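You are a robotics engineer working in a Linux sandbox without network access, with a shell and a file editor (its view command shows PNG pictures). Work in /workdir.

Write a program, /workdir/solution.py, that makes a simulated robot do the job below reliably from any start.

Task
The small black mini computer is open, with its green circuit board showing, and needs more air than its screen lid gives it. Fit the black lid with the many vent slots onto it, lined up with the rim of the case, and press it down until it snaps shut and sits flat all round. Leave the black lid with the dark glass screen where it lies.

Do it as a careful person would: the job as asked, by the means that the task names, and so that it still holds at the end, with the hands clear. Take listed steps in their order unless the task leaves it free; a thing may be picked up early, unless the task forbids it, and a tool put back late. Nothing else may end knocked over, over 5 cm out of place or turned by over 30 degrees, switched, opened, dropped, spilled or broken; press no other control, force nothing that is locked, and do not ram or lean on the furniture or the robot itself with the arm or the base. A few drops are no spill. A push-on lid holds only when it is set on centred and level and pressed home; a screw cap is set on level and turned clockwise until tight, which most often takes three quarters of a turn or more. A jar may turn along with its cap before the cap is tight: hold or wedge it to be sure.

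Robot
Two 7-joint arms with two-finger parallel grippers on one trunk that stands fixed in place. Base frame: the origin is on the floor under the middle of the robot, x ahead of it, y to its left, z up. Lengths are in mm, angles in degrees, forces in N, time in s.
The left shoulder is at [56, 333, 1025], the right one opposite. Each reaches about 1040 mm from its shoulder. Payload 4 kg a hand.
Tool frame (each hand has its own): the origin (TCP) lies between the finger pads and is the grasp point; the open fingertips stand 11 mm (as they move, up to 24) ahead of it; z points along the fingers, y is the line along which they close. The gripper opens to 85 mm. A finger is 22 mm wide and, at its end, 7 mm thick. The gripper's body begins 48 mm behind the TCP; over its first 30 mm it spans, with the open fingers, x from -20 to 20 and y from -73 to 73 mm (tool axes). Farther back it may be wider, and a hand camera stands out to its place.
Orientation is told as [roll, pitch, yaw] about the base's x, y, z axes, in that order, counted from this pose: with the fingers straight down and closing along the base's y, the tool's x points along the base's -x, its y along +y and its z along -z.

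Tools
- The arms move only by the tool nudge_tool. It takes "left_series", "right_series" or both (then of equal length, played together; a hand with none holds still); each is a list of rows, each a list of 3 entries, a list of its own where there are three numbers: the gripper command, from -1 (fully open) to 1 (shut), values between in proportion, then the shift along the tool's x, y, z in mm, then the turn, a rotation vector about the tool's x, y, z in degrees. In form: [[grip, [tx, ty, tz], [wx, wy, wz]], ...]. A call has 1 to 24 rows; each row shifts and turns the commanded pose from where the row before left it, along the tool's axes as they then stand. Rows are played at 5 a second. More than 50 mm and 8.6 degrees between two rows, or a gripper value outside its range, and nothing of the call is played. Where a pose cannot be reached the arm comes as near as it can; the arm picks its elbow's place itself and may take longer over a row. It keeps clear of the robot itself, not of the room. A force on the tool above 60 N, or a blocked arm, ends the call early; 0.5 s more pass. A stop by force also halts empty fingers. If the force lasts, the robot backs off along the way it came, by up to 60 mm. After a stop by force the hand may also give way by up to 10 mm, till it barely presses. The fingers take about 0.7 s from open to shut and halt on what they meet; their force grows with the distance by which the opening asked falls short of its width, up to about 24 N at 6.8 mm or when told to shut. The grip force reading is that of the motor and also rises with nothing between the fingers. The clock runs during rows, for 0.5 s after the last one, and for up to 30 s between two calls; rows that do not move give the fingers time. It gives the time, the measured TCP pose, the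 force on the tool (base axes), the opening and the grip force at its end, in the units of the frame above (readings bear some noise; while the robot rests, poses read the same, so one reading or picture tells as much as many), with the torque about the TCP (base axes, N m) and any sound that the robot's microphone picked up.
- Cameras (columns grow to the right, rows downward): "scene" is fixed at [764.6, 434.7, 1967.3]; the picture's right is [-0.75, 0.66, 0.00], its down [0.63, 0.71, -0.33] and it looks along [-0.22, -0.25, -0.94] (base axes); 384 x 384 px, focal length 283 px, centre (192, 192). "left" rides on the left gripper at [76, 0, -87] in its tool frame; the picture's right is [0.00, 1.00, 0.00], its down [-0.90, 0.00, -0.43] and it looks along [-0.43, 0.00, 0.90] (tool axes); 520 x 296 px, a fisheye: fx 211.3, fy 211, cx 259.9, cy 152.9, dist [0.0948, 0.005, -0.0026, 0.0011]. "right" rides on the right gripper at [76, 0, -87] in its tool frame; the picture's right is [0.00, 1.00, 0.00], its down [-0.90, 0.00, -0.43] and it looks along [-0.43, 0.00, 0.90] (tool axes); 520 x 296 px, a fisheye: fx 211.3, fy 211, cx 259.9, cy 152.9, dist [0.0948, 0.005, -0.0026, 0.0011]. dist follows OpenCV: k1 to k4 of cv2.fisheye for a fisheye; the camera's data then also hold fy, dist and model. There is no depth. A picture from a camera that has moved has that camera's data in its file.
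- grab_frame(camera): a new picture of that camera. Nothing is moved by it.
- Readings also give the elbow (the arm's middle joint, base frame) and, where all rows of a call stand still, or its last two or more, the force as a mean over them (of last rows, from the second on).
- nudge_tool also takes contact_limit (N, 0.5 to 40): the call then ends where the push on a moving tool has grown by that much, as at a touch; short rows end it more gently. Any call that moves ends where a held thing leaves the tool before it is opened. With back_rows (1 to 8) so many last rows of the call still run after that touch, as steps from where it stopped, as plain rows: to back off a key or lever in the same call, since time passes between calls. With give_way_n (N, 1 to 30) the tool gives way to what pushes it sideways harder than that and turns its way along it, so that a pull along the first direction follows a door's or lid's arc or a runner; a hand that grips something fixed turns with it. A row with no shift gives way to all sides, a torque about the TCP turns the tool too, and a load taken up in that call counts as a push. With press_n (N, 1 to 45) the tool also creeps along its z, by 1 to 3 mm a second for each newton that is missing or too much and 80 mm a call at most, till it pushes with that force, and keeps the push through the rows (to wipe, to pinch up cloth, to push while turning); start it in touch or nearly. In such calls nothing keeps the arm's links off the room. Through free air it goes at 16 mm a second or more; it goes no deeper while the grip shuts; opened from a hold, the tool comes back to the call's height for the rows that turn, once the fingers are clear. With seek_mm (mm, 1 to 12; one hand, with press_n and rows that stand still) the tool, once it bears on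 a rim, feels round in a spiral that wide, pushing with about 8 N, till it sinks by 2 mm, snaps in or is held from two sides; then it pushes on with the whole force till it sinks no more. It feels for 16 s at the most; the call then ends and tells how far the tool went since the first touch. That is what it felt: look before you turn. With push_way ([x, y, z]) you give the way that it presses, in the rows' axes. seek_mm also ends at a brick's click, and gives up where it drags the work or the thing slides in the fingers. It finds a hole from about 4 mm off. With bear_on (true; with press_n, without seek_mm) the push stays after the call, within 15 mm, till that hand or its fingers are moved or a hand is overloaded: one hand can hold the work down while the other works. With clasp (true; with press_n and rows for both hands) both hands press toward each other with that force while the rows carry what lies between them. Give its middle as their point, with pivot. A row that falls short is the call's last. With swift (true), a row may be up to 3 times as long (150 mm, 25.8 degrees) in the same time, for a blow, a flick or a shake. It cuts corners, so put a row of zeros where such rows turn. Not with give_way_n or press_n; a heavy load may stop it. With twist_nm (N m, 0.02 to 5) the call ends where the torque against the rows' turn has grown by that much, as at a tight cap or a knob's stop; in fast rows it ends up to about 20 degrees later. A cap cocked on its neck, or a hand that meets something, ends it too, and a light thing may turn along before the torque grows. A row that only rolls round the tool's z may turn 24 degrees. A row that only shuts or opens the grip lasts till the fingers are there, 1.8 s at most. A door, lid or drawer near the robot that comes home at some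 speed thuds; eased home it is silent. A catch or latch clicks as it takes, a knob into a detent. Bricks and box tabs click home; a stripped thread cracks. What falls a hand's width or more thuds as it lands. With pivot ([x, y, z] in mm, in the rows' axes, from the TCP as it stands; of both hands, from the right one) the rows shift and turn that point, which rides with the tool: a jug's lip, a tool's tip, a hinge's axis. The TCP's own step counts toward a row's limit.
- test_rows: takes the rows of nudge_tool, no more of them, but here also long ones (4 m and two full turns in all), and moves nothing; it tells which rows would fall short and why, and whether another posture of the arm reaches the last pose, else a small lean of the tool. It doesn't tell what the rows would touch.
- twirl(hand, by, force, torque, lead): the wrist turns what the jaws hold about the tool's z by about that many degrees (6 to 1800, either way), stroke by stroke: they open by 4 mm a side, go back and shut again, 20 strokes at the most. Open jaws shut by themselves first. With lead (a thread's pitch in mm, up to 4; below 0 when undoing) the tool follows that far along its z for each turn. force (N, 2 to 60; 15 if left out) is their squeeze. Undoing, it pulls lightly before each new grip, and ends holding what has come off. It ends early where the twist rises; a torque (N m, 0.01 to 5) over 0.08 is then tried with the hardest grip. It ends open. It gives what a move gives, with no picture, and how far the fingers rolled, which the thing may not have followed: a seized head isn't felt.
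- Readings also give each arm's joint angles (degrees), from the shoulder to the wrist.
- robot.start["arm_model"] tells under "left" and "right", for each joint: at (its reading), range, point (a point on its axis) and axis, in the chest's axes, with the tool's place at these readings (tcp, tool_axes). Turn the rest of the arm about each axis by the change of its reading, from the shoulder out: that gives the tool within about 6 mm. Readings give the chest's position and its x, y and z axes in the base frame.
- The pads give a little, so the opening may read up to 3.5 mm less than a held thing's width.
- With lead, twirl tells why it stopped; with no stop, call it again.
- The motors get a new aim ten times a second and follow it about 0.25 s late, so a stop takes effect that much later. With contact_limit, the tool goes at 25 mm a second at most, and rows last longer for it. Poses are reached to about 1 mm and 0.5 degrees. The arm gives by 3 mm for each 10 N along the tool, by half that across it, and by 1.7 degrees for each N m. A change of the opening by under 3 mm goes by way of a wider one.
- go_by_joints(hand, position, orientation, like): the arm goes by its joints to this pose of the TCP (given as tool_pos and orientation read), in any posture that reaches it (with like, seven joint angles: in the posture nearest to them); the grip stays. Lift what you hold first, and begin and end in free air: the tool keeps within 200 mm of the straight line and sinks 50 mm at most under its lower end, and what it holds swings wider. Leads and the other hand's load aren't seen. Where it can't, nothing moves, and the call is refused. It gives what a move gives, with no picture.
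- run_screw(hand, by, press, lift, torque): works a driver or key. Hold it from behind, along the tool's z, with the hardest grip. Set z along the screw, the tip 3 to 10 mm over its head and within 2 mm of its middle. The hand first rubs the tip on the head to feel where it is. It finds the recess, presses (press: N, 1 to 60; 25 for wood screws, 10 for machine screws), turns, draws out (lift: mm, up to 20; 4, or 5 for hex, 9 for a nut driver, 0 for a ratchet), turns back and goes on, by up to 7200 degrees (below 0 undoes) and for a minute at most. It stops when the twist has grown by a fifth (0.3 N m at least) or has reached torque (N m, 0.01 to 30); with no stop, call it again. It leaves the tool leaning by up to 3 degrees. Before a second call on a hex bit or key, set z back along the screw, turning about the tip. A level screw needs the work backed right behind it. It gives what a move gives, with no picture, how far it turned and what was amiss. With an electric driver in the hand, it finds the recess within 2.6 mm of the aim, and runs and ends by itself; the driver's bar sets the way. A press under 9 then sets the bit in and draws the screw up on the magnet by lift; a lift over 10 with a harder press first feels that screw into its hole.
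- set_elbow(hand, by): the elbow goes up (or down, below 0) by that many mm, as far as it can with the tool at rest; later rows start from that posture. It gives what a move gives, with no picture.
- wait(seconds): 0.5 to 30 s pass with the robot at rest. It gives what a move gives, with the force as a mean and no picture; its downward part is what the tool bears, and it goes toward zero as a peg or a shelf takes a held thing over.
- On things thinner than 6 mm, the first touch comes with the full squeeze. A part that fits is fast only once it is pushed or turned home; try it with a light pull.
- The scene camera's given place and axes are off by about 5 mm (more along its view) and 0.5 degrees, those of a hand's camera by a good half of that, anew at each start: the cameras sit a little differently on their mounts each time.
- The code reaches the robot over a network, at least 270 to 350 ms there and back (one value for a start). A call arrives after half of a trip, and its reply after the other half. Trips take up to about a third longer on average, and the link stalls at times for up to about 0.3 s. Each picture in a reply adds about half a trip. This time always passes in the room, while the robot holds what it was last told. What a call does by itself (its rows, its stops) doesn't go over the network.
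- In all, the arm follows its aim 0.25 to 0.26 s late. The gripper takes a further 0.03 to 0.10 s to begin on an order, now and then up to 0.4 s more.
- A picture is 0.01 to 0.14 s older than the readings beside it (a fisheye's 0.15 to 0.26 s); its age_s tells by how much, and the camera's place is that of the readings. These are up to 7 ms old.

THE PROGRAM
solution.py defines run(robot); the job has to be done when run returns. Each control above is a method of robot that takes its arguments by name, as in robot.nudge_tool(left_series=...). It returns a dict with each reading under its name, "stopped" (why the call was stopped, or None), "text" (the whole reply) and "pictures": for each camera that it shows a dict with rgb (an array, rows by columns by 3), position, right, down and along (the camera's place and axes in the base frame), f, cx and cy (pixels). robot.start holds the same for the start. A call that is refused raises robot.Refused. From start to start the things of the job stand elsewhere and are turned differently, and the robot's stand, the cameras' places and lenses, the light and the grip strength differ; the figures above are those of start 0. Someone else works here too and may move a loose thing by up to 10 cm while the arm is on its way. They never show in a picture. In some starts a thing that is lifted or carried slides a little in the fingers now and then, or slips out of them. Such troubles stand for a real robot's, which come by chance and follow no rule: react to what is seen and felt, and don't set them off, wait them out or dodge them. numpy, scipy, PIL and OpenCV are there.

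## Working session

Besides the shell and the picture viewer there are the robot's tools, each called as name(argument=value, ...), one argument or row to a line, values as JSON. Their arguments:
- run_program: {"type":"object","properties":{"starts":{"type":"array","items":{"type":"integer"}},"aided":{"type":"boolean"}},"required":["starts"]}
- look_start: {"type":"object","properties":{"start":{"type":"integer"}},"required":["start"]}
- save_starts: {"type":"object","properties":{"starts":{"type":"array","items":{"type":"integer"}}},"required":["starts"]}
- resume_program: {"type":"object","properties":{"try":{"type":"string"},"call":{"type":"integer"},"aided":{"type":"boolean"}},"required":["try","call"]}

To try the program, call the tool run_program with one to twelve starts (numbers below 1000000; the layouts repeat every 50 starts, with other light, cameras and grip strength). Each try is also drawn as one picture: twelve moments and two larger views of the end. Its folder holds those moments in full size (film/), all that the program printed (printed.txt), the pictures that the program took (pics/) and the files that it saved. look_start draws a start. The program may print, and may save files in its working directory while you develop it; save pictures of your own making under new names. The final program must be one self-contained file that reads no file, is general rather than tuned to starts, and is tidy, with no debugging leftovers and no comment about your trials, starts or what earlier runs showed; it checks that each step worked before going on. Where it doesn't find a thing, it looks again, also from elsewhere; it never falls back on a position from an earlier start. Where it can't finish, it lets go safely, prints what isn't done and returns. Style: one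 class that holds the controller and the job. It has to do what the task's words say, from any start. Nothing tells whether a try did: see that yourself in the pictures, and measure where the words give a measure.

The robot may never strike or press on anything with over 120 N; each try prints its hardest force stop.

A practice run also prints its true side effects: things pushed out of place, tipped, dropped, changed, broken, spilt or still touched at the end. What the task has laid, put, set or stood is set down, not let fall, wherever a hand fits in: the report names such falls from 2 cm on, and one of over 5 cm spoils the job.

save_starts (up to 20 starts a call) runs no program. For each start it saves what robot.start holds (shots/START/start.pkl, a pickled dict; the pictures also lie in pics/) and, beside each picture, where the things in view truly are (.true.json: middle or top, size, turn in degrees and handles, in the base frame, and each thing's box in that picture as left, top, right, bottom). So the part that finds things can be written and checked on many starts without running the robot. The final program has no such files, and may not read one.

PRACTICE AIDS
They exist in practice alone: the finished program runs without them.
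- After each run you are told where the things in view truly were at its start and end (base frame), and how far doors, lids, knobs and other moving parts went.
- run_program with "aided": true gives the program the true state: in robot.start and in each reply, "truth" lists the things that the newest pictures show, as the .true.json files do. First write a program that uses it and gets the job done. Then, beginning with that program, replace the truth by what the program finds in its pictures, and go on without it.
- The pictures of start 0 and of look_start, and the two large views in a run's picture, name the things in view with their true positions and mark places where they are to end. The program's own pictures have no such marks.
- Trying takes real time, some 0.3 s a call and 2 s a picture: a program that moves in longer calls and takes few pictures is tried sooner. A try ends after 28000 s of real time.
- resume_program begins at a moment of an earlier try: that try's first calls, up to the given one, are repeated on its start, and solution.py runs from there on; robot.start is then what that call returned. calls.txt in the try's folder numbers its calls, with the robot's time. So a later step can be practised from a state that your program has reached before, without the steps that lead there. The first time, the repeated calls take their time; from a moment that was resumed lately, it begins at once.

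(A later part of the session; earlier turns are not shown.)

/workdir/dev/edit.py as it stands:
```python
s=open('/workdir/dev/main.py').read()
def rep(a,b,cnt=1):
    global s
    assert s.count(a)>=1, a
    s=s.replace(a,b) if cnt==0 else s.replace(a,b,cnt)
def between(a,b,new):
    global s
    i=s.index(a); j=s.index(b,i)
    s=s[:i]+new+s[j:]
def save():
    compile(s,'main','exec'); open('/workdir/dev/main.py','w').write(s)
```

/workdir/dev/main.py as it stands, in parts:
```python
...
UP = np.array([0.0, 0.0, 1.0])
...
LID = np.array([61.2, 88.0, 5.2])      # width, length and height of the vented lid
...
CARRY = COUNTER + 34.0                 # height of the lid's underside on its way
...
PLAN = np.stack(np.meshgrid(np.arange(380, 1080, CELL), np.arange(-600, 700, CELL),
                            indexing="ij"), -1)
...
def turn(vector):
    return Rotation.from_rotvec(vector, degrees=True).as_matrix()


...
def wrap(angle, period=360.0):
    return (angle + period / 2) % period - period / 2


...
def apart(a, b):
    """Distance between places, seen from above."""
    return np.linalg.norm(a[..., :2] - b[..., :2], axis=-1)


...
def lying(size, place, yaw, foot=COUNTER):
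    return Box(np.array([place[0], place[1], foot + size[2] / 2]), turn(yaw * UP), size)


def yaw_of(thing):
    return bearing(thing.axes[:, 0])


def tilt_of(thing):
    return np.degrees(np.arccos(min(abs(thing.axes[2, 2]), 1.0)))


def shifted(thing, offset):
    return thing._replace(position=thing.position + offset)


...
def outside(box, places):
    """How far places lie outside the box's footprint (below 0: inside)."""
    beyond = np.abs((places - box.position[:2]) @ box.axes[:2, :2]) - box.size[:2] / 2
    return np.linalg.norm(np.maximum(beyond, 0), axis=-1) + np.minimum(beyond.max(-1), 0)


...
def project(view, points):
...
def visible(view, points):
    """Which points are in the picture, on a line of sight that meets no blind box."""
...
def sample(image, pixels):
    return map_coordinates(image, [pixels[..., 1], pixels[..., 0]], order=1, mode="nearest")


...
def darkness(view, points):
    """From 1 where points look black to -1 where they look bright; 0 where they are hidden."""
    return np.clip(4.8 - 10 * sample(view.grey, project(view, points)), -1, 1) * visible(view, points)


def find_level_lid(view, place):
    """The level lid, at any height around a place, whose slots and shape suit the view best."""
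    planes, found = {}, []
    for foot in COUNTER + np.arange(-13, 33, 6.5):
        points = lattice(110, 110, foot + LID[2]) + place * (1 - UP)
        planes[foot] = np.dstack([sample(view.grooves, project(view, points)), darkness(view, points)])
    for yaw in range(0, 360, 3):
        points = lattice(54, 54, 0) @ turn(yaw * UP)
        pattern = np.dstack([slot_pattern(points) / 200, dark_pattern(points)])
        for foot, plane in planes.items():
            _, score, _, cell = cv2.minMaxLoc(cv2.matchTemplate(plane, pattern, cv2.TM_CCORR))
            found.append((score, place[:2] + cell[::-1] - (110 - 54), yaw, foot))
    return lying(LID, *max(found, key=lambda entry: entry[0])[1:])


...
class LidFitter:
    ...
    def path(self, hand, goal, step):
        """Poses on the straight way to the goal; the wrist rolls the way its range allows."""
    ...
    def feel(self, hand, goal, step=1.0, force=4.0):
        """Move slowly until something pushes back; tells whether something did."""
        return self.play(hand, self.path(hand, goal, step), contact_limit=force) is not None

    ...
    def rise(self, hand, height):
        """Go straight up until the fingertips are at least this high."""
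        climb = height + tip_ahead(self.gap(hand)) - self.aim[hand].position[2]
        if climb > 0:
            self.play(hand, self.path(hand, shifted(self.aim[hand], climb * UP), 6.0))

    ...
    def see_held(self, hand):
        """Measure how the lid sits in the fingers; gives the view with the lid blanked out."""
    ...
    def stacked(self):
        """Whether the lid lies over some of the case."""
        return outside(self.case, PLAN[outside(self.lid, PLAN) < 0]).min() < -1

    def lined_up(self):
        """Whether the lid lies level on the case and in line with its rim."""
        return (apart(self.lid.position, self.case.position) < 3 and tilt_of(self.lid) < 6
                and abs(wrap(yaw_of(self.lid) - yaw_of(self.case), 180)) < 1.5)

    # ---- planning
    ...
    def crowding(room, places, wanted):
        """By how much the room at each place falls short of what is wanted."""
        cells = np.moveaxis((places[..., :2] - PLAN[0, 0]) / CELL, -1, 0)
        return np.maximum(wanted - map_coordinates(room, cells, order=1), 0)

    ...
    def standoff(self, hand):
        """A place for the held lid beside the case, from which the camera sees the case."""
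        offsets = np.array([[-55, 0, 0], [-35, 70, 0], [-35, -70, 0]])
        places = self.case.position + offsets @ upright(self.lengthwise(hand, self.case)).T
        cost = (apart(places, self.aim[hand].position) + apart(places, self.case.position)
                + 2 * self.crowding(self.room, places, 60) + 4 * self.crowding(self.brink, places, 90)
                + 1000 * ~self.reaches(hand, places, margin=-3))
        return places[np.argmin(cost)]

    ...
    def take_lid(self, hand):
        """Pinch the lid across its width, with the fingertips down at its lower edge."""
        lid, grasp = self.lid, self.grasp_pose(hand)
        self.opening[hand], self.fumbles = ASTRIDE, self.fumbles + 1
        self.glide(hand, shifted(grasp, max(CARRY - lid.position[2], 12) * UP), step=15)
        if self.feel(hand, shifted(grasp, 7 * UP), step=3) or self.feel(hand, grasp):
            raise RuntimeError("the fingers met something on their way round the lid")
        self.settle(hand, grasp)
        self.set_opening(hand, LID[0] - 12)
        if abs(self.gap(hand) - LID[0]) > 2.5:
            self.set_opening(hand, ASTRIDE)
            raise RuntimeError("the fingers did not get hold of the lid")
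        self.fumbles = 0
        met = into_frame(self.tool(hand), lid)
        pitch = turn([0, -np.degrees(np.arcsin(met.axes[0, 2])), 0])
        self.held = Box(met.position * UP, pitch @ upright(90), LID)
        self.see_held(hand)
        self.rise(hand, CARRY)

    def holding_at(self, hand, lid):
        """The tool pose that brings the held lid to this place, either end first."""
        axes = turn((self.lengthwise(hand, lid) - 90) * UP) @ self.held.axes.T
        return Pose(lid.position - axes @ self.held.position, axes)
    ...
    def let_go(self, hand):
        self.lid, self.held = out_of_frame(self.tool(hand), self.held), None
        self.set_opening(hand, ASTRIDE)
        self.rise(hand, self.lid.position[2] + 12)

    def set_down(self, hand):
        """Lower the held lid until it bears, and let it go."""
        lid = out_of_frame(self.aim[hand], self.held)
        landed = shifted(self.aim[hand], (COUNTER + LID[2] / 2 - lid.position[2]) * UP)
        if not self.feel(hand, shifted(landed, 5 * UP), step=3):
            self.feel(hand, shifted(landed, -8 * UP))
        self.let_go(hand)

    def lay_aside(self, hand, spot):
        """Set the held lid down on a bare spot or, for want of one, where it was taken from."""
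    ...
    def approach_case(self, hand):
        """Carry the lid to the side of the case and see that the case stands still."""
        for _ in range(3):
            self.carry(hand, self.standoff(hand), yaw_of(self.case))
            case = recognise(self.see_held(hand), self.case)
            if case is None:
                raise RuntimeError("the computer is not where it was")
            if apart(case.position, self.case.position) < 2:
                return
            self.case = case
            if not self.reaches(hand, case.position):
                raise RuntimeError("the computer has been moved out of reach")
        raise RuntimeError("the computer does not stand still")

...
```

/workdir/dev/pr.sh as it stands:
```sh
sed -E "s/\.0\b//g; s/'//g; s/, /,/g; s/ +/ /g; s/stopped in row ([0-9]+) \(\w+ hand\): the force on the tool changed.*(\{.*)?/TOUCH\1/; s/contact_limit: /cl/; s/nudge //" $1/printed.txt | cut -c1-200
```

```bash
cd /workdir; bash dev/pr.sh runs/022_start50 | sed -n 75,130p | cut -c1-150; echo ======; bash dev/pr.sh runs/022_start64 | sed -n 95,200p | cut -c1-150
```

```text
 #47 116.1 go_by r [350,-429,1100.1] [0.1,0.3,-179.9] F[-0.2,-0.7,-0.1] gap 85.3 
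 #48 pic scene TRUE b [725,333,913] 175 t0 [900,925]
INSPECT right L[ 724.6 -200.4 902.6] yaw -0.2 tilt 0
 #49 121.2 r [679.9,-207.2,1024] [-0.1,-0.1,-168.8] F[-0.2,-0.3,-0.4] gap 85.3 
 #50 pic right TRUE b [725,333,913] 175 t0 [900,925] TRUE v [725,-200,902] 0 t0 [900,905]
 fit11 x1 L[ 724.8 -199.7 902.6] yaw -0.1 tilt 0 share 1.00 
 #51 124.8 r [726,-246.4,960.1] [0,-0.1,-90.1] F[0.3,0.1,1] gap 85.3 
 #52 pic right TRUE b [725,333,913] 175 t0 [900,925] TRUE v [725,-200,902] 0 t0 [900,905]
 fit12 x2 L[ 724.7 -200. 902.6] yaw -0.1 tilt 0 share 1.00 
 vents [0.68,0.79]
 inspect -> L[ 724.7 -200. 902.6] yaw -0.1 tilt 0
TAKE_LID right
 #53 127.5 r [724.3,-200.4,951.2] [0,-0.1,-90.2] F[0.5,-0.3,0.4] gap 74.5 
 #54 130.1 r {cl4} [725.7,-200.4,926.6] [0,-0.1,-90.2] F[-0.2,-0.6,-0.4] gap 74.5 
 #55 132.7 r {cl4} [724.8,-200.6,919.6] [0,-0.1,-90.2] F[-0.1,0.4,-0.3] gap 74.5 
 #56 134.4 r [724.9,-200.5,920] [0,-0.1,-90.2] F[0.3,0.6,0.6] gap 61 
SEE_HELD right
 #57 pic right TRUE b [725,333,913] 175 t0 [900,925] TRUE v [725,-200,903] 0 t0 [900,905]
 fit13 x1 L[ 724.9 -200.6 901.8] yaw -0.2 tilt 0.1 share 1.04 
 fit14 x1 L[ 724.9 -200.6 901.8] yaw -0.2 tilt 0.1 share 1.04 
 held [-0.1,0.02,18.15] [ 0. 0. -0.]
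 #58 137.2 r [725.3,-199.7,952.8] [0,-0.1,-90.2] F[-0.8,0.6,-0.2] gap 61 
LAY_ASIDE right [648. 10.]
CARRY right [648. 10.] 179.87248087043844
 #59 140.7 r [648.3,10.7,954.6] [0,-0.1,-90.2] F[0.1,0.3,0.1] gap 61 
SET_DOWN right
 #60 143.6 r {cl4} [648.7,10.6,926.7] [0,-0.1,-90.2] F[0.2,0.6,-0.7] gap 61 
 #61 146.9 r {cl4} [648.7,10.7,920.1] [0,-0.1,-90.2] F[-0.5,0.2,0.3] gap 61 TOUCH12
 #62 148.3 r [648.7,10.7,920.1] [0,-0.1,-90.2] F[0.8,0,0.1] gap 73.9 
 #63 149.7 r [648.9,10.5,929.3] [0,0,-90.2] F[-0.9,-0.4,-0.2] gap 73.9 
 #64 152 r [648.9,9.6,966.4] [0,0,-90.2] F[0.1,-0.2,-0.6] gap 73.9 
SURVEY
 #65 156.6 r [349,-428.8,1101.1] [0.1,0.1,-180] F[0.5,0.1,0] gap 73.9 
 #66 158.4 go_by r [349.5,-428.8,1099.8] [0.1,0.1,-180] F[0.3,-0.4,0] gap 73.9 
 #67 pic scene TRUE b [725,333,913] 175 t0 [900,925]
FREE_LID left
INSPECT left L[648.7 10.6 901.9] yaw -0.2 tilt 0.1
 #68 163.9 l [610.1,33.2,1023.6] [0,0,151.7] F[-0.4,-0.6,0.3] gap 85 
 #69 pic left TRUE b [725,333,913] 175 t0 [900,925] TRUE v [649,11,902] 0 t0 [900,905]
 fit15 x1 L[648.8 10.5 902.6] yaw -0 tilt 0 share 1.00 
 #70 167.3 l [649,58.8,960.6] [0,-0.1,90] F[0.7,0.4,-0.2] gap 85 
 #71 pic left TRUE b [725,333,913] 175 t0 [900,925] TRUE v [649,11,902] 0 t0 [900,905]
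 fit16 x2 L[648.7 10.6 902.6] yaw -0.1 tilt 0 share 1.00 
 vents [0.75,0.61]
 inspect -> L[648.7 10.6 902.6] yaw -0.1 tilt 0
SLIDE left L[648.7 10.6 902.6] yaw -0.1 tilt 0
 #72 171.8 l [601,11.6,957.4] [0,-0.2,-179.9] F[0.4,0.4,-0.7] gap 25.6 
 #73 174.7 l {cl4} [601.4,11.4,930] [0,-0.2,-180] F[-0.1,0.6,-0.1] gap 25.6 
 #74 176.9 l {cl4} [601.7,11.5,924.2] [0,-0.2,180] F[-0.5,-0.8,0.7] gap 25.6 
 #75 178.6 l {cl10} [615.3,11.5,925.4] [0,-0.2,180] F[0.4,0.7,-0.4] gap 25.6 
 #76 179.9 l [611.5,11.2,926.4] [0,-0.2,-180] F[0.7,-0.6,1.1] gap 25.6 
 #77 182 l [611.4,11,958.5] [0,-0.2,180] F[-0.1,0.2,-0.3] gap 25.6 
 slide -> [ 8. -0. -0.]
INSPECT left L[656.7 10.6 902.6] yaw -0.1 tilt 0
 #78 183.9 l [617.5,32.3,1026.5] [0,0.1,152] F[0.4,0.9,-0.4] gap 85.1 
 #79 pic left TRUE b [725,333,913] 175 t0 [900,925] TRUE v [657,11,902] 0 t0 [900,905]
======
 #57 130.5 r [648.3,-8.2,930.1] [0.2,0.1,-89.8] F[-0.2,0.6,-0.2] gap 74.2 
 #58 132.7 r [648,-8.2,964.7] [0.1,0.1,-89.8] F[0.3,-0.3,0.1] gap 74.2 
SURVEY
 #59 137.3 r [350.6,-428.9,1100.6] [0,-0.1,179.9] F[0.1,-0.3,0.2] gap 74.2 
 #60 139.2 go_by r [350.6,-428.8,1099.6] [0,-0.1,179.9] F[-0.6,-0.5,0.1] gap 74.2 
 #61 pic scene TRUE b [608,182,913] -150 t0 [900,925]
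INSPECT left C[608.1 182. 912.7] yaw 30.5 tilt 0
 #62 144.1 l [564,196.8,1044.1] [-0.1,-0.2,165.2] F[-1.1,-0.2,-0.4] gap 85.1 
 #63 pic left TRUE b [608,182,913] -150 t0 [900,925] TRUE v [648,-8,902] 0 t0 [900,905]
 fit12 x1 C[608. 181.7 912.7] yaw 30.5 tilt 0 share 1.00 
 #64 146.9 l [585.1,222.5,979.8] [0.2,-0.2,120.5] F[0.1,0.5,0.2] gap 85.1 
 #65 pic left TRUE b [608,182,913] -150 t0 [900,925] TRUE v [648,-8,902] 0 t0 [900,905]
 fit13 x2 C[608.1 181.9 912.7] yaw 30.4 tilt 0 share 0.98 
 vents [0.03,0.04]
 inspect -> C[608.1 181.9 912.7] yaw 30.4 tilt 0
INSPECT left L[648.3 -7.8 902.6] yaw 0.2 tilt 0.1
 #66 150.2 l [609.3,14.5,1025.4] [0,-0.2,150.2] F[1,0.2,-0.3] gap 85.1 
 #67 pic left TRUE b [608,182,913] -150 t0 [900,925] TRUE v [648,-8,902] 0 t0 [900,905]
 fit14 x1 L[648.3 -7.7 902.6] yaw 0.3 tilt 0 share 1.00 
 #68 153.5 l [649.5,38.1,960.1] [0.1,-0.1,90.5] F[0.1,-0.5,0.6] gap 85.1 
 #69 pic left TRUE b [608,182,913] -150 t0 [900,925] TRUE v [648,-8,902] 0 t0 [900,905]
 fit15 x2 L[648.5 -7.7 902.6] yaw 0.2 tilt 0 share 1.00 
 vents [0.76,0.6]
 inspect -> L[648.5 -7.7 902.6] yaw 0.2 tilt 0
TAKE_LID left
 #70 156 l [647.9,-7.3,949.5] [0.1,-0.2,90.5] F[-0.6,0.1,-1] gap 74.2 
 #71 158.8 l {cl4} [648.9,-6.9,925.9] [0.1,-0.1,90.5] F[-0.8,-0.7,0] gap 74.2 
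 #72 161.4 l {cl4} [649.1,-7,918.6] [0.1,-0.1,90.5] F[0.4,0.2,-0.3] gap 74.2 
 #73 162.8 l [648.3,-8,918.6] [0.1,-0.1,90.5] F[0.3,0,-0.3] gap 74.2 
 #74 164.5 l [648.3,-7.8,919] [0,-0.1,90.5] F[-1.4,0.9,0.4] gap 60.7 
SEE_HELD left
 #75 pic left TRUE b [608,182,913] -150 t0 [900,925] TRUE v [648,-7,903] 1 t0 [900,905]
 fit16 x1 L[648.6 -7.2 902.5] yaw -179.4 tilt 0 share 1.16 
 fit17 x1 L[648.6 -7.2 902.5] yaw -179.4 tilt 0 share 1.16 
 held [-0.55,-0.31,16.54] [0.1 0. 0.1]
 #76 167.3 l [648.7,-7.9,951.1] [0.1,-0.1,90.5] F[0.4,-0.4,-0.1] gap 60.7 
APPROACH_CASE left
CARRY left [580.2 229.4 912.7] 30.437403675714517
 #77 170.2 l [559.8,140.2,951.2] [-0.2,0.1,110.3] F[0.1,0.1,-0.9] gap 60.7 
 #78 172.2 l [580.3,229.4,952.2] [0,-0.2,120.4] F[0,-0.5,0.3] gap 60.7 
SEE_HELD left
 #79 pic left TRUE b [608,182,913] -150 t0 [900,925] TRUE v [580,230,936] 30 t0 [933,939]
 fit18 x1 L[580. 230.5 935.4] yaw -149.6 tilt 0.1 share 1.16 
 fit19 x1 L[580. 230.5 935.4] yaw -149.6 tilt 0.1 share 1.16 
 held [-1.06,-0.34,16.77] [ 0.3 0.1 -0. ]
 fit20 x1 C[608.3 182.2 912.7] yaw 30.5 tilt 0 share 1.27 
SEAT_LID left
 #80 174.8 l [609,181.9,954.1] [0.1,-0.2,120.4] F[-1.3,0.9,-0.3] gap 60.7 
SEE_HELD left
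 #81 pic left TRUE b [608,182,913] -150 t0 [900,925] TRUE v [609,182,938] 30 t0 [935,941]
 fit21 x1 L[608.7 183. 937.3] yaw -149.6 tilt 0.1 share 1.16 
 fit22 x1 L[608.7 183. 937.3] yaw -149.6 tilt 0.1 share 1.16 
 held [-0.99,-0.32,16.77] [0.3 0.1 0. ]
 #82 177 l {cl4} [609,181.8,951.8] [0,-0.2,120.4] F[0.1,0.7,-0.7] gap 60.7 
 #83 178.2 l [608,180.6,951.7] [0,-0.2,120.4] F[0.1,0.6,0.3] gap 60.7 
 #84 180.7 l {cl4} [608.1,180.6,947.7] [0.1,-0.2,120.4] F[0,-0.2,0.3] gap 60.7 
 #85 182.2 l [608.1,180.5,947.8] [0.1,-0.2,120.4] F[-0.3,-0.9,0.1] gap 74.1 
 #86 183.4 l [608.3,179.4,957.4] [0,-0.2,120.4] F[-0.4,-0.4,0.2] gap 74.1 
INSPECT_RAISED left L[607.8 181.7 930.9] yaw -149.6 tilt 0.1
 #87 186.9 l [599.9,176.6,987.4] [-0.2,-0.1,-149.5] F[0.5,-0.5,-0.3] gap 84.9 
 #88 pic left TRUE b [608,181,913] -149 t0 [900,925] TRUE v [608,182,929] 29 t0 [927,932]
 #89 191 l [584.5,221.3,987.2] [-0.3,0.1,120.6] F[-0.9,0.2,-0.8] gap 84.9 
 #90 pic left TRUE b [608,181,913] -149 t0 [900,925] TRUE v [608,182,929] 29 t0 [927,932]
 fit23 locate L[607.9 181.8 929.7] yaw 29.1 tilt 1.7 match 0.74
 fit24 locate L[608.3 181.4 930.2] yaw 28.8 tilt 0.9 match 0.78
 vents [0.73,0.77]
 inspect_raised -> L[608.2 181.7 930.2] yaw 28.8 tilt 1
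Setback: the lid does not lie in line with the rim.
SURVEY
 #91 204.8 l [351.5,429.2,1098.8] [-0.1,0.2,-179.8] F[1,-0.1,-0.1] gap 84.9 
 #92 206.9 go_by l [350.1,428.4,1099.7] [-0.2,0.1,-179.9] F[0.1,-0.3,0] gap 84.9 
 #93 pic scene TRUE b [608,181,913] -149 t0 [900,925] TRUE v [608,182,929] 29 t0 [927,932]
INSPECT left L[608.2 181.7 930.2] yaw 28.8 tilt 1
 #94 211.7 l [563.4,193.1,1052.7] [-0.3,-0.2,165] F[-0.4,-0.1,-0.8] gap 84.9 
 #95 pic left TRUE b [608,181,913] -149 t0 [900,925] TRUE v [608,182,929] 29 t0 [927,932]
 fit25 x1 L[611.2 180.3 902.6] yaw 29.6 tilt 0 share 0.81 
 fit26 x1 L[611.2 180.3 902.6] yaw 29.6 tilt 0 share 0.81 
 fit27 x1 L[592.7 198.9 902.6] yaw 118.6 tilt 0 share 0.70 
 fit28 x1 L[592.3 198.8 902.6] yaw 118.4 tilt 0 share 0.74 
 fit29 locate L[608.7 181.5 932.7] yaw 29 tilt 1.2 match 0.69
INSPECT_RAISED left L[608.7 181.5 932.7] yaw 29 tilt 1.2
 #96 220.1 l [601.5,175.9,990.2] [-0.2,-0.1,-151.2] F[-0.4,0.2,-0.1] gap 84.9 
 #97 pic left TRUE b [608,181,913] -149 t0 [900,925] TRUE v [608,182,929] 29 t0 [927,932]
 #98 224.1 l [586.5,221.8,990.6] [0.1,0,118.9] F[0.2,-0.3,-0.1] gap 84.9 
 #99 pic left TRUE b [608,181,913] -149 t0 [900,925] TRUE v [608,182,929] 29 t0 [927,932]
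 fit30 locate L[607.8 181.8 929.4] yaw 29.4 tilt 2.4 match 0.76
 fit31 locate L[608.3 181.4 930. ] yaw 28.8 tilt 1.2 match 0.77
 vents [0.75,0.77]
 inspect_raised -> L[608.2 181.6 929.9] yaw 28.8 tilt 1.7
 inspect -> L[608.2 181.6 929.9] yaw 28.8 tilt 1.7
TAKE_LID left
 #100 237.7 l [608.7,181.4,957] [1.4,-0.5,119] F[-0.3,0.6,0.4] gap 73.9 
 #101 239 l {cl4} [608.2,181.4,952.8] [1.4,-0.5,119] F[-0.7,0.8,0] gap 73.9 
 #102 241.5 l {cl4} [608.2,181.1,945.2] [1.4,-0.5,119] F[0,0.5,0.3] gap 73.9 
 #103 243.2 l [608.2,181.1,945.3] [1.4,-0.5,119] F[-0.1,0.6,-0.1] gap 60.9 
SEE_HELD left
 #104 pic left TRUE b [608,181,913] -149 t0 [900,925] TRUE v [608,182,929] 29 t0 [927,932]
 fit32 x1 L[608. 181.8 929.5] yaw -150.9 tilt 1.4 share 1.27 
 fit33 x1 L[608. 181.8 929.5] yaw -150.9 tilt 1.4 share 1.27 
 held [-0.61,-0.54,15.82] [1. 0.1 0.1]
 #105 245.2 l [607.6,181.9,953.7] [1.4,-0.5,119] F[0.2,0.5,-0.3] gap 60.9 
APPROACH_CASE left
CARRY left [580.2 229.4 912.7] 30.437403675714517
 #106 246.8 l [579.3,228.1,953.2] [0.1,-0.9,120.2] F[0.3,-0.4,0.4] gap 60.9 
SEE_HELD left
 #107 pic left TRUE b [608,182,913] -149 t0 [900,925] TRUE v [579,229,937] 30 t1 [934,941]
```

```bash
cd /workdir/dev; cat > /tmp/e.py <<'E'
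import sys; sys.path.insert(0,'/workdir/dev')
from edit import *
rep('''            self.feel(hand, shifted(landed, -8 * UP))
        self.let_go(hand)
''','''            self.feel(hand, shifted(landed, -8 * UP))
        self.let_go(hand)
        self.lid = lying(LID, self.lid.position, yaw_of(self.lid))
''')
rep('''def shifted(thing, offset):''','''def matched(a, b, distance, angle):
    """Whether two oblongs, seen from above, differ by less than this in place and turn."""
    return (apart(a.position, b.position) < distance
            and abs(wrap(yaw_of(a) - yaw_of(b), 180)) < angle)


def shifted(thing, offset):''')
rep('''        return (apart(self.lid.position, self.case.position) < 3 and tilt_of(self.lid) < 6
                and abs(wrap(yaw_of(self.lid) - yaw_of(self.case), 180)) < 1.5)
''','''        return matched(self.lid, self.case, 3, 1.5) and tilt_of(self.lid) < 6
''')
rep("if apart(case.position, self.case.position) < 2:", "if matched(case, self.case, 1.2, 0.7):")
rep('''    return np.clip(4.8 - 10 * sample(view.grey, project(view, points)), -1, 1) * visible(view, points)
''','''    grey = sample(view.grey, project(view, points))
    return np.clip(4.8 - 10 * grey, -1, 1) * visible(view, points)
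''')
rep('''        planes[foot] = np.dstack([sample(view.grooves, project(view, points)), darkness(view, points)])
''','''        grooves = sample(view.grooves, project(view, points))
        planes[foot] = np.dstack([grooves, darkness(view, points)])
''')
rep('''                + 2 * self.crowding(self.room, places, 60) + 4 * self.crowding(self.brink, places, 90)
''','''                + 2 * self.crowding(self.room, places, 60)
                + 4 * self.crowding(self.brink, places, 90)
''')
save()
E
python3 /tmp/e.py; cd ..; awk 'length>100{print FILENAME": "FNR}' dev/main.py
python3 - <<'E'
import ast,re,collections
src=open('/workdir/dev/main.py').read(); t=ast.parse(src)
names=[n.name for n in ast.walk(t) if isinstance(n,(ast.FunctionDef,ast.ClassDef))]
names+=[x.id for n in t.body if isinstance(n,ast.Assign) for tg in n.targets for x in ast.walk(tg) if isinstance(x,ast.Name)]
names+=[(a.asname or a.name) for n in t.body if isinstance(n,(ast.Import,ast.ImportFrom)) for a in n.names]
print([n for n in names if len(re.findall(r'\b'+n+r'\b',src))<2])
for f in ast.walk(t):
    if isinstance(f,ast.FunctionDef):
        st={x.id for x in ast.walk(f) if isinstance(x,ast.Name) and isinstance(x.ctx,ast.Store)}|{a.arg for a in f.args.args}
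        ld={x.id for x in ast.walk(f) if isinstance(x,ast.Name) and isinstance(x.ctx,ast.Load)}
        if st-ld-{'_','self'}: print(f.name, st-ld-{'_'})
E
# standoff vs close-up measurements of the case
for r in runs/022*; do bash dev/pr.sh $r | awk '/^CARRY/{c=$0} /x1 C\[/{f=$0} /^SEAT_LID/{print c, f}' | cut -c1-130; done; for r in runs/022*; do bash dev/pr.sh $r | awk '/^SEAT_LID/{s=1} s&&/cl4/{z=$0} s&&/inspect_raised ->/{print substr(z,1,45), $0; s=0}'; done
```

```text
['__init__']
CARRY left [720.7 278.2 912.7] 175.19884653696357  fit27 x1 C[725.2 333.2 912.7] yaw 175.2 tilt 0 share 1.00 
CARRY right [557.8 47. 912.7] 165.90914778975866  fit28 x1 C[497.7 96.9 912.7] yaw 165.4 tilt 0 share 0.86 
CARRY left [704.5 368.5 912.7] 124.84281969707428  fit34 x1 C[693. 445.6 912.7] yaw 124.9 tilt 0 share 1.08 
CARRY left [701.6 340. 912.7] 138.59620846073813  fit35 x1 C[737.9 380.7 912.7] yaw 138.6 tilt 0 share 1.00 
CARRY left [591. 353. 912.7] 167.4269479018393  fit113 x1 C[602.9 406.6 912.7] yaw 167.4 tilt 0 share 1.01 
CARRY left [616.3 247.4 912.7] 62.1891093795484  fit20 x1 C[680.2 293.6 912.7] yaw 62.2 tilt 0 share 1.04 
CARRY right [648.3 -18.5 912.7] 155.83189512974408  fit17 x1 C[598.3 42. 912.7] yaw 155.8 tilt 0 share 1.19 
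CARRY left [580.2 229.4 912.7] 30.437403675714517  fit20 x1 C[608.3 182.2 912.7] yaw 30.5 tilt 0 share 1.27 
CARRY left [580.2 229.4 912.7] 30.437403675714517  fit36 x1 C[607.8 181.7 912.7] yaw 30.5 tilt 0 share 1.29 
CARRY left [668.4 364.7 912.7] 1.9587121391781648  fit30 x1 C[739.7 332. 912.7] yaw 1.7 tilt 0 share 1.18 
CARRY left [666.1 320.5 912.7] -0.9937611620138811  fit155 x1 C[736.7 354.7 912.7] yaw -0.8 tilt 0 share 1.00 
CARRY left [732.1 300. 912.7] 1.8031570510765547  fit200 x1 C[730.4 354.8 912.7] yaw 1.4 tilt 0 share 1.00 
CARRY left [661.3 317.6 912.7] 1.779255257019887  fit303 x1 C[730.5 355. 912.7] yaw 1.8 tilt 0 share 1.16 
CARRY left [621.1 352.6 912.7] 68.90252138443489  fit39 x1 C[679.1 406.1 912.7] yaw 68.9 tilt 0 share 1.02 
CARRY left [635.8 444.2 912.7] 159.00868637696126  fit24 x1 C[655.2 495.7 912.7] yaw 159 tilt 0 share 1.00 
CARRY left [625.4 300.5 912.7] 55.82607674050457  fit52 x1 C[694.1 338.8 912.7] yaw 55.8 tilt 0 share 1.04 
 #108 241.2 l {cl4} [725.9,334.2,948.3] [-0.1  inspect_raised -> L[725.6 333.6 928.7] yaw 175.2 tilt 2.4
 #85 185.9 r {cl4} [497.8,98.6,950.5] [0.2,-0  inspect_raised -> L[498.3 97.2 931.1] yaw -14.1 tilt 0.5
 #103 211.8 l {cl4} [692.9,446.7,947.5] [-0.1  inspect_raised -> L[693.1 446.8 929.1] yaw 125 tilt 1.3
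 #120 247.5 l {cl4} [737.2,381.7,947.8] [-0.1  inspect_raised -> L[737.5 382. 929.2] yaw 138.6 tilt 0.8
 #276 605.2 l {cl4} [603.7,407.7,947.6] [-0.1  inspect_raised -> L[603.6 407.7 929.4] yaw -12.4 tilt 1.6
 #81 170.1 l {cl4} [679.9,292.6,947.6] [-0.1,  inspect_raised -> L[679.9 292.5 930.7] yaw 62.4 tilt 0.8
 #62 136 r {cl4} [598.7,42.4,948.4] [0,-0.1,-  inspect_raised -> L[599. 42.7 930.7] yaw -24.2 tilt 0.5
 #84 180.7 l {cl4} [608.1,180.6,947.7] [0.1,-  inspect_raised -> L[608.2 181.7 930.2] yaw 28.8 tilt 1
 #113 256.7 l {cl4} [608.1,179.9,946.2] [0.3,  inspect_raised -> L[607.4 180.2 930.1] yaw 30.5 tilt 2.2
  inspect_raised -> L[730.9 334.8 927.5] yaw 18.4 tilt 2.1
  inspect_raised -> L[682.6 341.4 915.4] yaw -175.6 tilt 24
  inspect_raised -> L[729.9 344.2 928.2] yaw -34.8 tilt 1
 #536 1462.5 l {cl4} [730.6,355.8,948.8] [0,0  inspect_raised -> L[730.8 355.7 930.1] yaw 2 tilt 2.1
 #127 262.5 l {cl4} [679.9,406.3,947.4] [0.1,  inspect_raised -> L[680.4 405.9 930.4] yaw 68.8 tilt 1.1
 #88 194 l {cl4} [654.1,495.8,946.2] [0,0,-11  inspect_raised -> L[654. 495.9 928.9] yaw 159 tilt 2.1
 #167 342 l {cl4} [693.3,337.3,947.7] [-0.1,0  inspect_raised -> L[693.9 337.1 930.2] yaw 55.9 tilt 0.8
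```

```bash
cd /workdir/dev; cat > /tmp/e.py <<'E'
import sys; sys.path.insert(0,'/workdir/dev')
from edit import *
rep('''        self.see_held(hand)
        self.rise(hand, CARRY)
''','''        self.see_held(hand)
        self.rise(hand, CARRY)
        if self.snapped:
            self.set_down(hand)
            raise RuntimeError("the lid has already caught on the case")
''')
rep("PLAN[outside(self.lid, PLAN) < 0]).min() < -1", "PLAN[outside(self.lid, PLAN) < 0]).min(initial=0) < -1")
save()
E
python3 /tmp/e.py; cd ..; cp dev/main.py solution.py; cp dev/main.py dev/main_v7.py; python3 -c "import solution"; awk 'length>100' solution.py
```

```text
(no output)
```

run_program(
  starts=[20,21,22,23,24,25,26,27,28,29],
)

```text
start 20: the program ran to its end; ended at 188 s after 84 calls; force stops 0; side effects: none; picture: runs/023_start20/film.png
truly, at the start (base frame, mm): black mini computer middle [620.0, 236.0, 913.0], turned 41.0 degrees; vented lid middle [730.0, -200.0, 902.0], turned 0.0 degrees; perforated lid middle [655.0, 87.0, 907.0], turned 3.0 degrees; wide window lid middle [658.0, 96.0, 902.0], turned 179.0 degrees; ribbed camera lid middle [722.0, 88.0, 912.0], turned 2.0 degrees; camera box middle [722.0, 88.0, 907.0], turned 2.0 degrees
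truly, at the end (base frame, mm): black mini computer middle [622.0, 235.0, 913.0], turned 41.0 degrees; vented lid middle [622.0, 235.0, 928.0], turned 40.0 degrees
truly, parts that move: right click key slides from 0 (shut) to 1 (open) mm: -0 at the start, -0 to -0 on the way, -0 at the end; left click key slides from 0 (shut) to 1 (open) mm: -0 at the start, -0 to -0 on the way, -0 at the end; enter key slides from 0 (shut) to 1 (open) mm: -0 at the start, -0 to -0 on the way, -0 at the end; keyboard power switch slides from 0 (shut) to 4 (open) mm: -0 at the start, -0 to -0 on the way, -0 at the end; help key slides from 0 (shut) to 1 (open) mm: -0 at the start, -0 to -0 on the way, -0 at the end; ok key slides from 0 (shut) to 1 (open) mm: -0 at the start, -0 to -0 on the way, -0 at the end; end key slides from 0 (shut) to 1 (open) mm: -0 at the start, -0 to -0 on the way, -0 at the end; delete key slides from 0 (shut) to 1 (open) mm: -0 at the start, -0 to -0 on the way, -0 at the end
The vented lid is snapped shut and sits flat on the computer.

start 21: the program ran to its end; ended at 318 s after 132 calls; force stops 0; side effects: none; picture: runs/023_start21/film.png
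truly, at the start (base frame, mm): black mini computer middle [759.0, 20.0, 913.0], turned -88.0 degrees
truly, at the end (base frame, mm): black mini computer middle [775.0, 19.0, 913.0], turned -89.0 degrees; crumb middle [586.0, 376.0, 901.0], turned 20.0 degrees
truly, parts that move: left click key slides from 0 (shut) to 1 (open) mm: -0 at the start, -0 to -0 on the way, -0 at the end; right click key slides from 0 (shut) to 1 (open) mm: -0 at the start, -0 to -0 on the way, -0 at the end; space key slides from 0 (shut) to 1 (open) mm: -0 at the start, -0 to -0 on the way, -0 at the end; search key slides from 0 (shut) to 1 (open) mm: -0 at the start, -0 to -0 on the way, -0 at the end; desktop key slides from 0 (shut) to 1 (open) mm: -0 at the start, -0 to -0 on the way, -0 at the end; mail key slides from 0 (shut) to 1 (open) mm: -0 at the start, -0 to -0 on the way, -0 at the end; help key slides from 0 (shut) to 1 (open) mm: -0 at the start, -0 to -0 on the way, -0 at the end; web key slides from 0 (shut) to 1 (open) mm: -0 at the start, -0 to -0 on the way, -0 at the end
The vented lid is snapped shut and sits flat on the computer.

start 22: the program ran to its end; ended at 362 s after 147 calls; force stops 0; side effects: none; picture: runs/023_start22/film.png
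truly, at the start (base frame, mm): black mini computer middle [685.0, 235.0, 913.0], turned -24.0 degrees; perforated lid middle [705.0, 87.0, 907.0], turned 3.0 degrees; wide window lid middle [708.0, 96.0, 902.0], turned 179.0 degrees; vented lid middle [780.0, -200.0, 902.0], turned 0.0 degrees; ribbed camera lid middle [772.0, 88.0, 912.0], turned 2.0 degrees; blue computer board middle [780.0, 199.0, 909.0], turned -2.0 degrees; camera box middle [772.0, 88.0, 907.0], turned 2.0 degrees
truly, at the end (base frame, mm): black mini computer middle [687.0, 235.0, 913.0], turned -24.0 degrees; crumb middle [586.0, 326.0, 901.0], turned 20.0 degrees; vented lid middle [687.0, 235.0, 928.0], turned 156.0 degrees
truly, parts that move: keyboard power switch slides from 0 (shut) to 4 (open) mm: -0 at the start, -0 to -0 on the way, -0 at the end; right click key slides from 0 (shut) to 1 (open) mm: -0 at the start, -0 to -0 on the way, -0 at the end; delete key slides from 0 (shut) to 1 (open) mm: -0 at the start, -0 to -0 on the way, -0 at the end; ok key slides from 0 (shut) to 1 (open) mm: -0 at the start, -0 to -0 on the way, -0 at the end; end key slides from 0 (shut) to 1 (open) mm: -0 at the start, -0 to -0 on the way, -0 at the end; left click key slides from 0 (shut) to 1 (open) mm: -0 at the start, -0 to -0 on the way, -0 at the end; search key slides from 0 (shut) to 1 (open) mm: -0 at the start, -0 to -0 on the way, -0 at the end; mail key slides from 0 (shut) to 1 (open) mm: -0 at the start, -0 to -0 on the way, -0 at the end
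Setback: the lid slipped out of the fingers.
Setback: the lid slipped out of the fingers.
The vented lid is snapped shut and sits flat on the computer.

start 23: the program ran to its end; ended at 235 s after 102 calls; force stops 0; side effects: none; picture: runs/023_start23/film.png
truly, at the start (base frame, mm): black mini computer middle [658.0, 73.0, 913.0], turned 137.0 degrees
truly, at the end (base frame, mm): black mini computer middle [660.0, 72.0, 913.0], turned 137.0 degrees; crumb middle [636.0, 326.0, 901.0], turned 20.0 degrees
truly, parts that move: left click key slides from 0 (shut) to 1 (open) mm: -0 at the start, -0 to -0 on the way, -0 at the end; right click key slides from 0 (shut) to 1 (open) mm: -0 at the start, -0 to -0 on the way, -0 at the end; enter key slides from 0 (shut) to 1 (open) mm: -0 at the start, -0 to -0 on the way, -0 at the end; space key slides from 0 (shut) to 1 (open) mm: -0 at the start, -0 to -0 on the way, -0 at the end; keyboard power switch slides from 0 (shut) to 4 (open) mm: -0 at the start, -0 to -0 on the way, -0 at the end; help key slides from 0 (shut) to 1 (open) mm: -0 at the start, -0 to -0 on the way, -0 at the end; ok key slides from 0 (shut) to 1 (open) mm: -0 at the start, -0 to -0 on the way, -0 at the end; desktop key slides from 0 (shut) to 1 (open) mm: -0 at the start, -0 to -0 on the way, -0 at the end
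The vented lid is snapped shut and sits flat on the computer.

start 24: the program ran to its end; ended at 191 s after 83 calls; force stops 0; side effects: none; picture: runs/023_start24/film.png
truly, at the start (base frame, mm): black mini computer middle [694.0, 313.0, 913.0], turned -7.0 degrees
truly, at the end (base frame, mm): black mini computer middle [695.0, 313.0, 913.0], turned -7.0 degrees; vented lid middle [697.0, 314.0, 928.0], turned 174.0 degrees
truly, parts that move: keyboard power switch slides from 0 (shut) to 4 (open) mm: -0 at the start, -0 to -0 on the way, -0 at the end; right click key slides from 0 (shut) to 1 (open) mm: -0 at the start, -0 to -0 on the way, -0 at the end; delete key slides from 0 (shut) to 1 (open) mm: -0 at the start, -0 to -0 on the way, -0 at the end; backspace key slides from 0 (shut) to 1 (open) mm: -0 at the start, -0 to -0 on the way, -0 at the end; board power button slides from 0 (shut) to 0 (open) mm: -0 at the start, -0 to -0 on the way, -0 at the end; top left unit drawer slides from 0 (shut) to 475 (open) mm: 0 at the start, 0 to 0 on the way, 0 at the end; p key slides from 0 (shut) to 1 (open) mm: -0 at the start, -0 to -0 on the way, -0 at the end; open bracket key slides from 0 (shut) to 1 (open) mm: -0 at the start, -0 to -0 on the way, -0 at the end
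The vented lid is snapped shut and sits flat on the computer.

start 25: the program ran to its end; ended at 295 s after 129 calls; force stops 0; side effects: none; picture: runs/023_start25/film.png
truly, at the start (base frame, mm): black mini computer middle [654.0, 347.0, 913.0], turned -139.0 degrees; perforated lid middle [705.0, 87.0, 907.0], turned 3.0 degrees; vented lid middle [780.0, -200.0, 902.0], turned 0.0 degrees; wide window lid middle [708.0, 96.0, 902.0], turned 179.0 degrees; ribbed camera lid middle [772.0, 88.0, 912.0], turned 2.0 degrees; camera box middle [772.0, 88.0, 907.0], turned 2.0 degrees
truly, at the end (base frame, mm): black mini computer middle [655.0, 345.0, 913.0], turned -139.0 degrees; vented lid middle [655.0, 345.0, 928.0], turned 41.0 degrees
truly, parts that move: keyboard power switch slides from 0 (shut) to 4 (open) mm: -0 at the start, -0 to -0 on the way, -0 at the end; right click key slides from 0 (shut) to 1 (open) mm: -0 at the start, -0 to -0 on the way, -0 at the end; reset button slides from 0 (shut) to 0 (open) mm: -0 at the start, -0 to -0 on the way, -0 at the end; top left unit drawer slides from 0 (shut) to 475 (open) mm: 0 at the start, 0 to 0 on the way, 0 at the end; second left unit drawer slides from 0 (shut) to 475 (open) mm: 0 at the start, 0 to 0 on the way, 0 at the end; search key slides from 0 (shut) to 1 (open) mm: -0 at the start, -0 to -0 on the way, -0 at the end; mail key slides from 0 (shut) to 1 (open) mm: -0 at the start, -0 to -0 on the way, -0 at the end; softer key slides from 0 (shut) to 1 (open) mm: -0 at the start, -0 to -0 on the way, -0 at the end
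Setback: the lid does not lie in line with the rim.
The vented lid is snapped shut and sits flat on the computer.

start 26: the program ran to its end; ended at 302 s after 147 calls; force stops 0; side effects: none; picture: runs/023_start26/film.png
truly, at the start (base frame, mm): black mini computer middle [655.0, 256.0, 913.0], turned -51.0 degrees; perforated lid middle [705.0, 137.0, 907.0], turned 3.0 degrees; wide window lid middle [708.0, 146.0, 902.0], turned 179.0 degrees; ribbed camera lid middle [772.0, 138.0, 912.0], turned 2.0 degrees
truly, at the end (base frame, mm): black mini computer middle [657.0, 256.0, 913.0], turned -51.0 degrees; crumb middle [586.0, 376.0, 901.0], turned 20.0 degrees; vented lid middle [657.0, 256.0, 928.0], turned 129.0 degrees
truly, parts that move: right click key slides from 0 (shut) to 1 (open) mm: -0 at the start, -0 to -0 on the way, -0 at the end; left click key slides from 0 (shut) to 1 (open) mm: -0 at the start, -0 to -0 on the way, -0 at the end; enter key slides from 0 (shut) to 1 (open) mm: -0 at the start, -0 to -0 on the way, -0 at the end; keyboard power switch slides from 0 (shut) to 4 (open) mm: -0 at the start, -0 to -0 on the way, -0 at the end; ok key slides from 0 (shut) to 1 (open) mm: -0 at the start, -0 to -0 on the way, -0 at the end; help key slides from 0 (shut) to 1 (open) mm: -0 at the start, -0 to -0 on the way, -0 at the end; delete key slides from 0 (shut) to 1 (open) mm: -0 at the start, -0 to -0 on the way, -0 at the end; end key slides from 0 (shut) to 1 (open) mm: -0 at the start, -0 to -0 on the way, -0 at the end
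Setback: the lid slipped out of the fingers.
Setback: the lid slipped out of the fingers.
The vented lid is snapped shut and sits flat on the computer.

start 27: the program ran to its end; ended at 208 s after 87 calls; force stops 0; side effects: none; picture: runs/023_start27/film.png
truly, at the start (base frame, mm): black mini computer middle [729.0, -86.0, 913.0], turned 179.0 degrees; perforated lid middle [655.0, 37.0, 907.0], turned 3.0 degrees; wide window lid middle [658.0, 46.0, 902.0], turned 179.0 degrees; ribbed camera lid middle [722.0, 38.0, 912.0], turned 2.0 degrees; blue computer board middle [730.0, 149.0, 909.0], turned -2.0 degrees; camera box middle [722.0, 38.0, 907.0], turned 2.0 degrees; green controller board middle [761.0, 51.0, 902.0], turned 2.0 degrees; antenna middle [772.0, 145.0, 902.0], turned -12.0 degrees; wireless dongle middle [790.0, 159.0, 904.0], turned 1.0 degrees; usb microphone middle [812.0, 155.0, 903.0], turned 2.0 degrees; mini keyboard middle [830.0, 47.0, 906.0], turned 88.0 degrees
truly, at the end (base frame, mm): black mini computer middle [720.0, -85.0, 913.0], turned 179.0 degrees
truly, parts that move: second left unit drawer slides from 0 (shut) to 475 (open) mm: 0 at the start, 0 to 0 on the way, 0 at the end; search key slides from 0 (shut) to 1 (open) mm: -0 at the start, -0 to -0 on the way, -0 at the end; mail key slides from 0 (shut) to 1 (open) mm: -0 at the start, -0 to -0 on the way, -0 at the end; desktop key slides from 0 (shut) to 1 (open) mm: -0 at the start, -0 to -0 on the way, -0 at the end; softer key slides from 0 (shut) to 1 (open) mm: -0 at the start, -0 to -0 on the way, -0 at the end; web key slides from 0 (shut) to 1 (open) mm: -0 at the start, -0 to -0 on the way, -0 at the end;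 help key slides from 0 (shut) to 1 (open) mm: -0 at the start, -0 to -0 on the way, -0 at the end; last track key slides from 0 (shut) to 1 (open) mm: -0 at the start, -0 to -0 on the way, -0 at the end
The vented lid is snapped shut and sits flat on the computer.

start 28: the program ran to its end; ended at 220 s after 99 calls; force stops 0; side effects: none; picture: runs/023_start28/film.png
truly, at the start (base frame, mm): black mini computer middle [575.0, 181.0, 913.0], turned 157.0 degrees; perforated lid middle [705.0, 37.0, 907.0], turned 3.0 degrees; wide window lid middle [708.0, 46.0, 902.0], turned 179.0 degrees; blue computer board middle [780.0, 149.0, 909.0], turned -2.0 degrees; ribbed camera lid middle [772.0, 38.0, 912.0], turned 2.0 degrees; camera box middle [772.0, 38.0, 907.0], turned 2.0 degrees
truly, at the end (base frame, mm): black mini computer middle [577.0, 181.0, 913.0], turned 157.0 degrees; crumb middle [586.0, 276.0, 901.0], turned 20.0 degrees; vented lid middle [577.0, 181.0, 928.0], turned 157.0 degrees
truly, parts that move: keyboard power switch slides from 0 (shut) to 4 (open) mm: -0 at the start, -0 to -0 on the way, -0 at the end; right click key slides from 0 (shut) to 1 (open) mm: -0 at the start, -0 to -0 on the way, -0 at the end; delete key slides from 0 (shut) to 1 (open) mm: -0 at the start, -0 to -0 on the way, -0 at the end; f ten key slides from 0 (shut) to 1 (open) mm: -0 at the start, -0 to -0 on the way, -0 at the end; backspace key slides from 0 (shut) to 1 (open) mm: -0 at the start, -0 to -0 on the way, -0 at the end; ok key slides from 0 (shut) to 1 (open) mm: -0 at the start, -0 to -0 on the way, -0 at the end; help key slides from 0 (shut) to 1 (open) mm: -0 at the start, -0 to -0 on the way, -0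 at the end; desktop key slides from 0 (shut) to 1 (open) mm: -0 at the start, -0 to -0 on the way, -0 at the end
The vented lid is snapped shut and sits flat on the computer.

start 29: the program ran to its end; ended at 223 s after 100 calls; force stops 0; side effects: none; picture: runs/023_start29/film.png
truly, at the start (base frame, mm): black mini computer middle [613.0, 226.0, 913.0], turned -128.0 degrees; vented lid middle [780.0, -200.0, 902.0], turned 0.0 degrees; perforated lid middle [705.0, 87.0, 907.0], turned 3.0 degrees; wide window lid middle [708.0, 96.0, 902.0], turned 179.0 degrees
truly, at the end (base frame, mm): black mini computer middle [614.0, 225.0, 913.0], turned -127.0 degrees; vented lid middle [614.0, 225.0, 928.0], turned 52.0 degrees
truly, parts that move: right click key slides from 0 (shut) to 1 (open) mm: -0 at the start, -0 to -0 on the way, -0 at the end; left click key slides from 0 (shut) to 1 (open) mm: -0 at the start, -0 to -0 on the way, -0 at the end; enter key slides from 0 (shut) to 1 (open) mm: -0 at the start, -0 to -0 on the way, -0 at the end; ok key slides from 0 (shut) to 1 (open) mm: -0 at the start, -0 to -0 on the way, -0 at the end; help key slides from 0 (shut) to 1 (open) mm: -0 at the start, -0 to -0 on the way, -0 at the end; end key slides from 0 (shut) to 1 (open) mm: -0 at the start, -0 to -0 on the way, -0 at the end; delete key slides from 0 (shut) to 1 (open) mm: -0 at the start, -0 to -0 on the way, -0 at the end; keyboard power switch slides from 0 (shut) to 4 (open) mm: -0 at the start, -0 to -0 on the way, -0 at the end
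The vented lid is snapped shut and sits flat on the computer.
```

```bash
cd /workdir; ls runs/023_start21/film runs/023_start21/pics | tr '\n' ' '; python3 -c "
from PIL import Image
import glob
for f in sorted(glob.glob('runs/023_start21/film/*'))[-3:]+['runs/023_start21/film.png']: print(f, Image.open(f).size)"
```

```text
runs/023_start21/film: 00_0s.png 01_15s.png 02_46s.png 03_71s.png 04_97s.png 05_108s.png 06_136s.png 07_162s.png 08_196s.png 09_236s.png 10_281s.png 11_318s.png  runs/023_start21/pics: 000_left.json 000_left.png 000_right.json 000_right.png 000_scene.json 000_scene.png 005_scene.json 005_scene.png 008_left.json 008_left.png 010_left.json 010_left.png 013_left.json 013_left.png 015_left.json 015_left.png 021_right.json 021_right.png 023_right.json 023_right.png 026_right.json 026_right.png 028_right.json 028_right.png 031_right.json 031_right.png 033_right.json 033_right.png 044_right.json 044_right.png 046_right.json 046_right.png 052_scene.json 052_scene.png 055_left.json 055_left.png 057_left.json 057_left.png 069_left.json 069_left.png 071_left.json 071_left.png 075_scene.json 075_scene.png 077_right.json 077_right.png 080_right.json 080_right.png 086_right.json 086_right.png 098_scene.json 098_scene.png 100_left.json 100_left.png 102_left.json 102_left.png 105_left.json 105_left.png 107_left.json 107_left.png 114_left.json 114_left.png 117_left.json 117_left.png 120_left.json 120_left.png 128_left.json 128_left.png 130_left.json 130_left.png 147_scene.json 147_scene.png 158_left.json 158_left.png 161_left.json 161_left.png runs/023_start21/film/09_236s.png (640, 400)
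runs/023_start21/film/10_281s.png (640, 400)
runs/023_start21/film/11_318s.png (640, 400)
runs/023_start21/film.png (1280, 1000)
```

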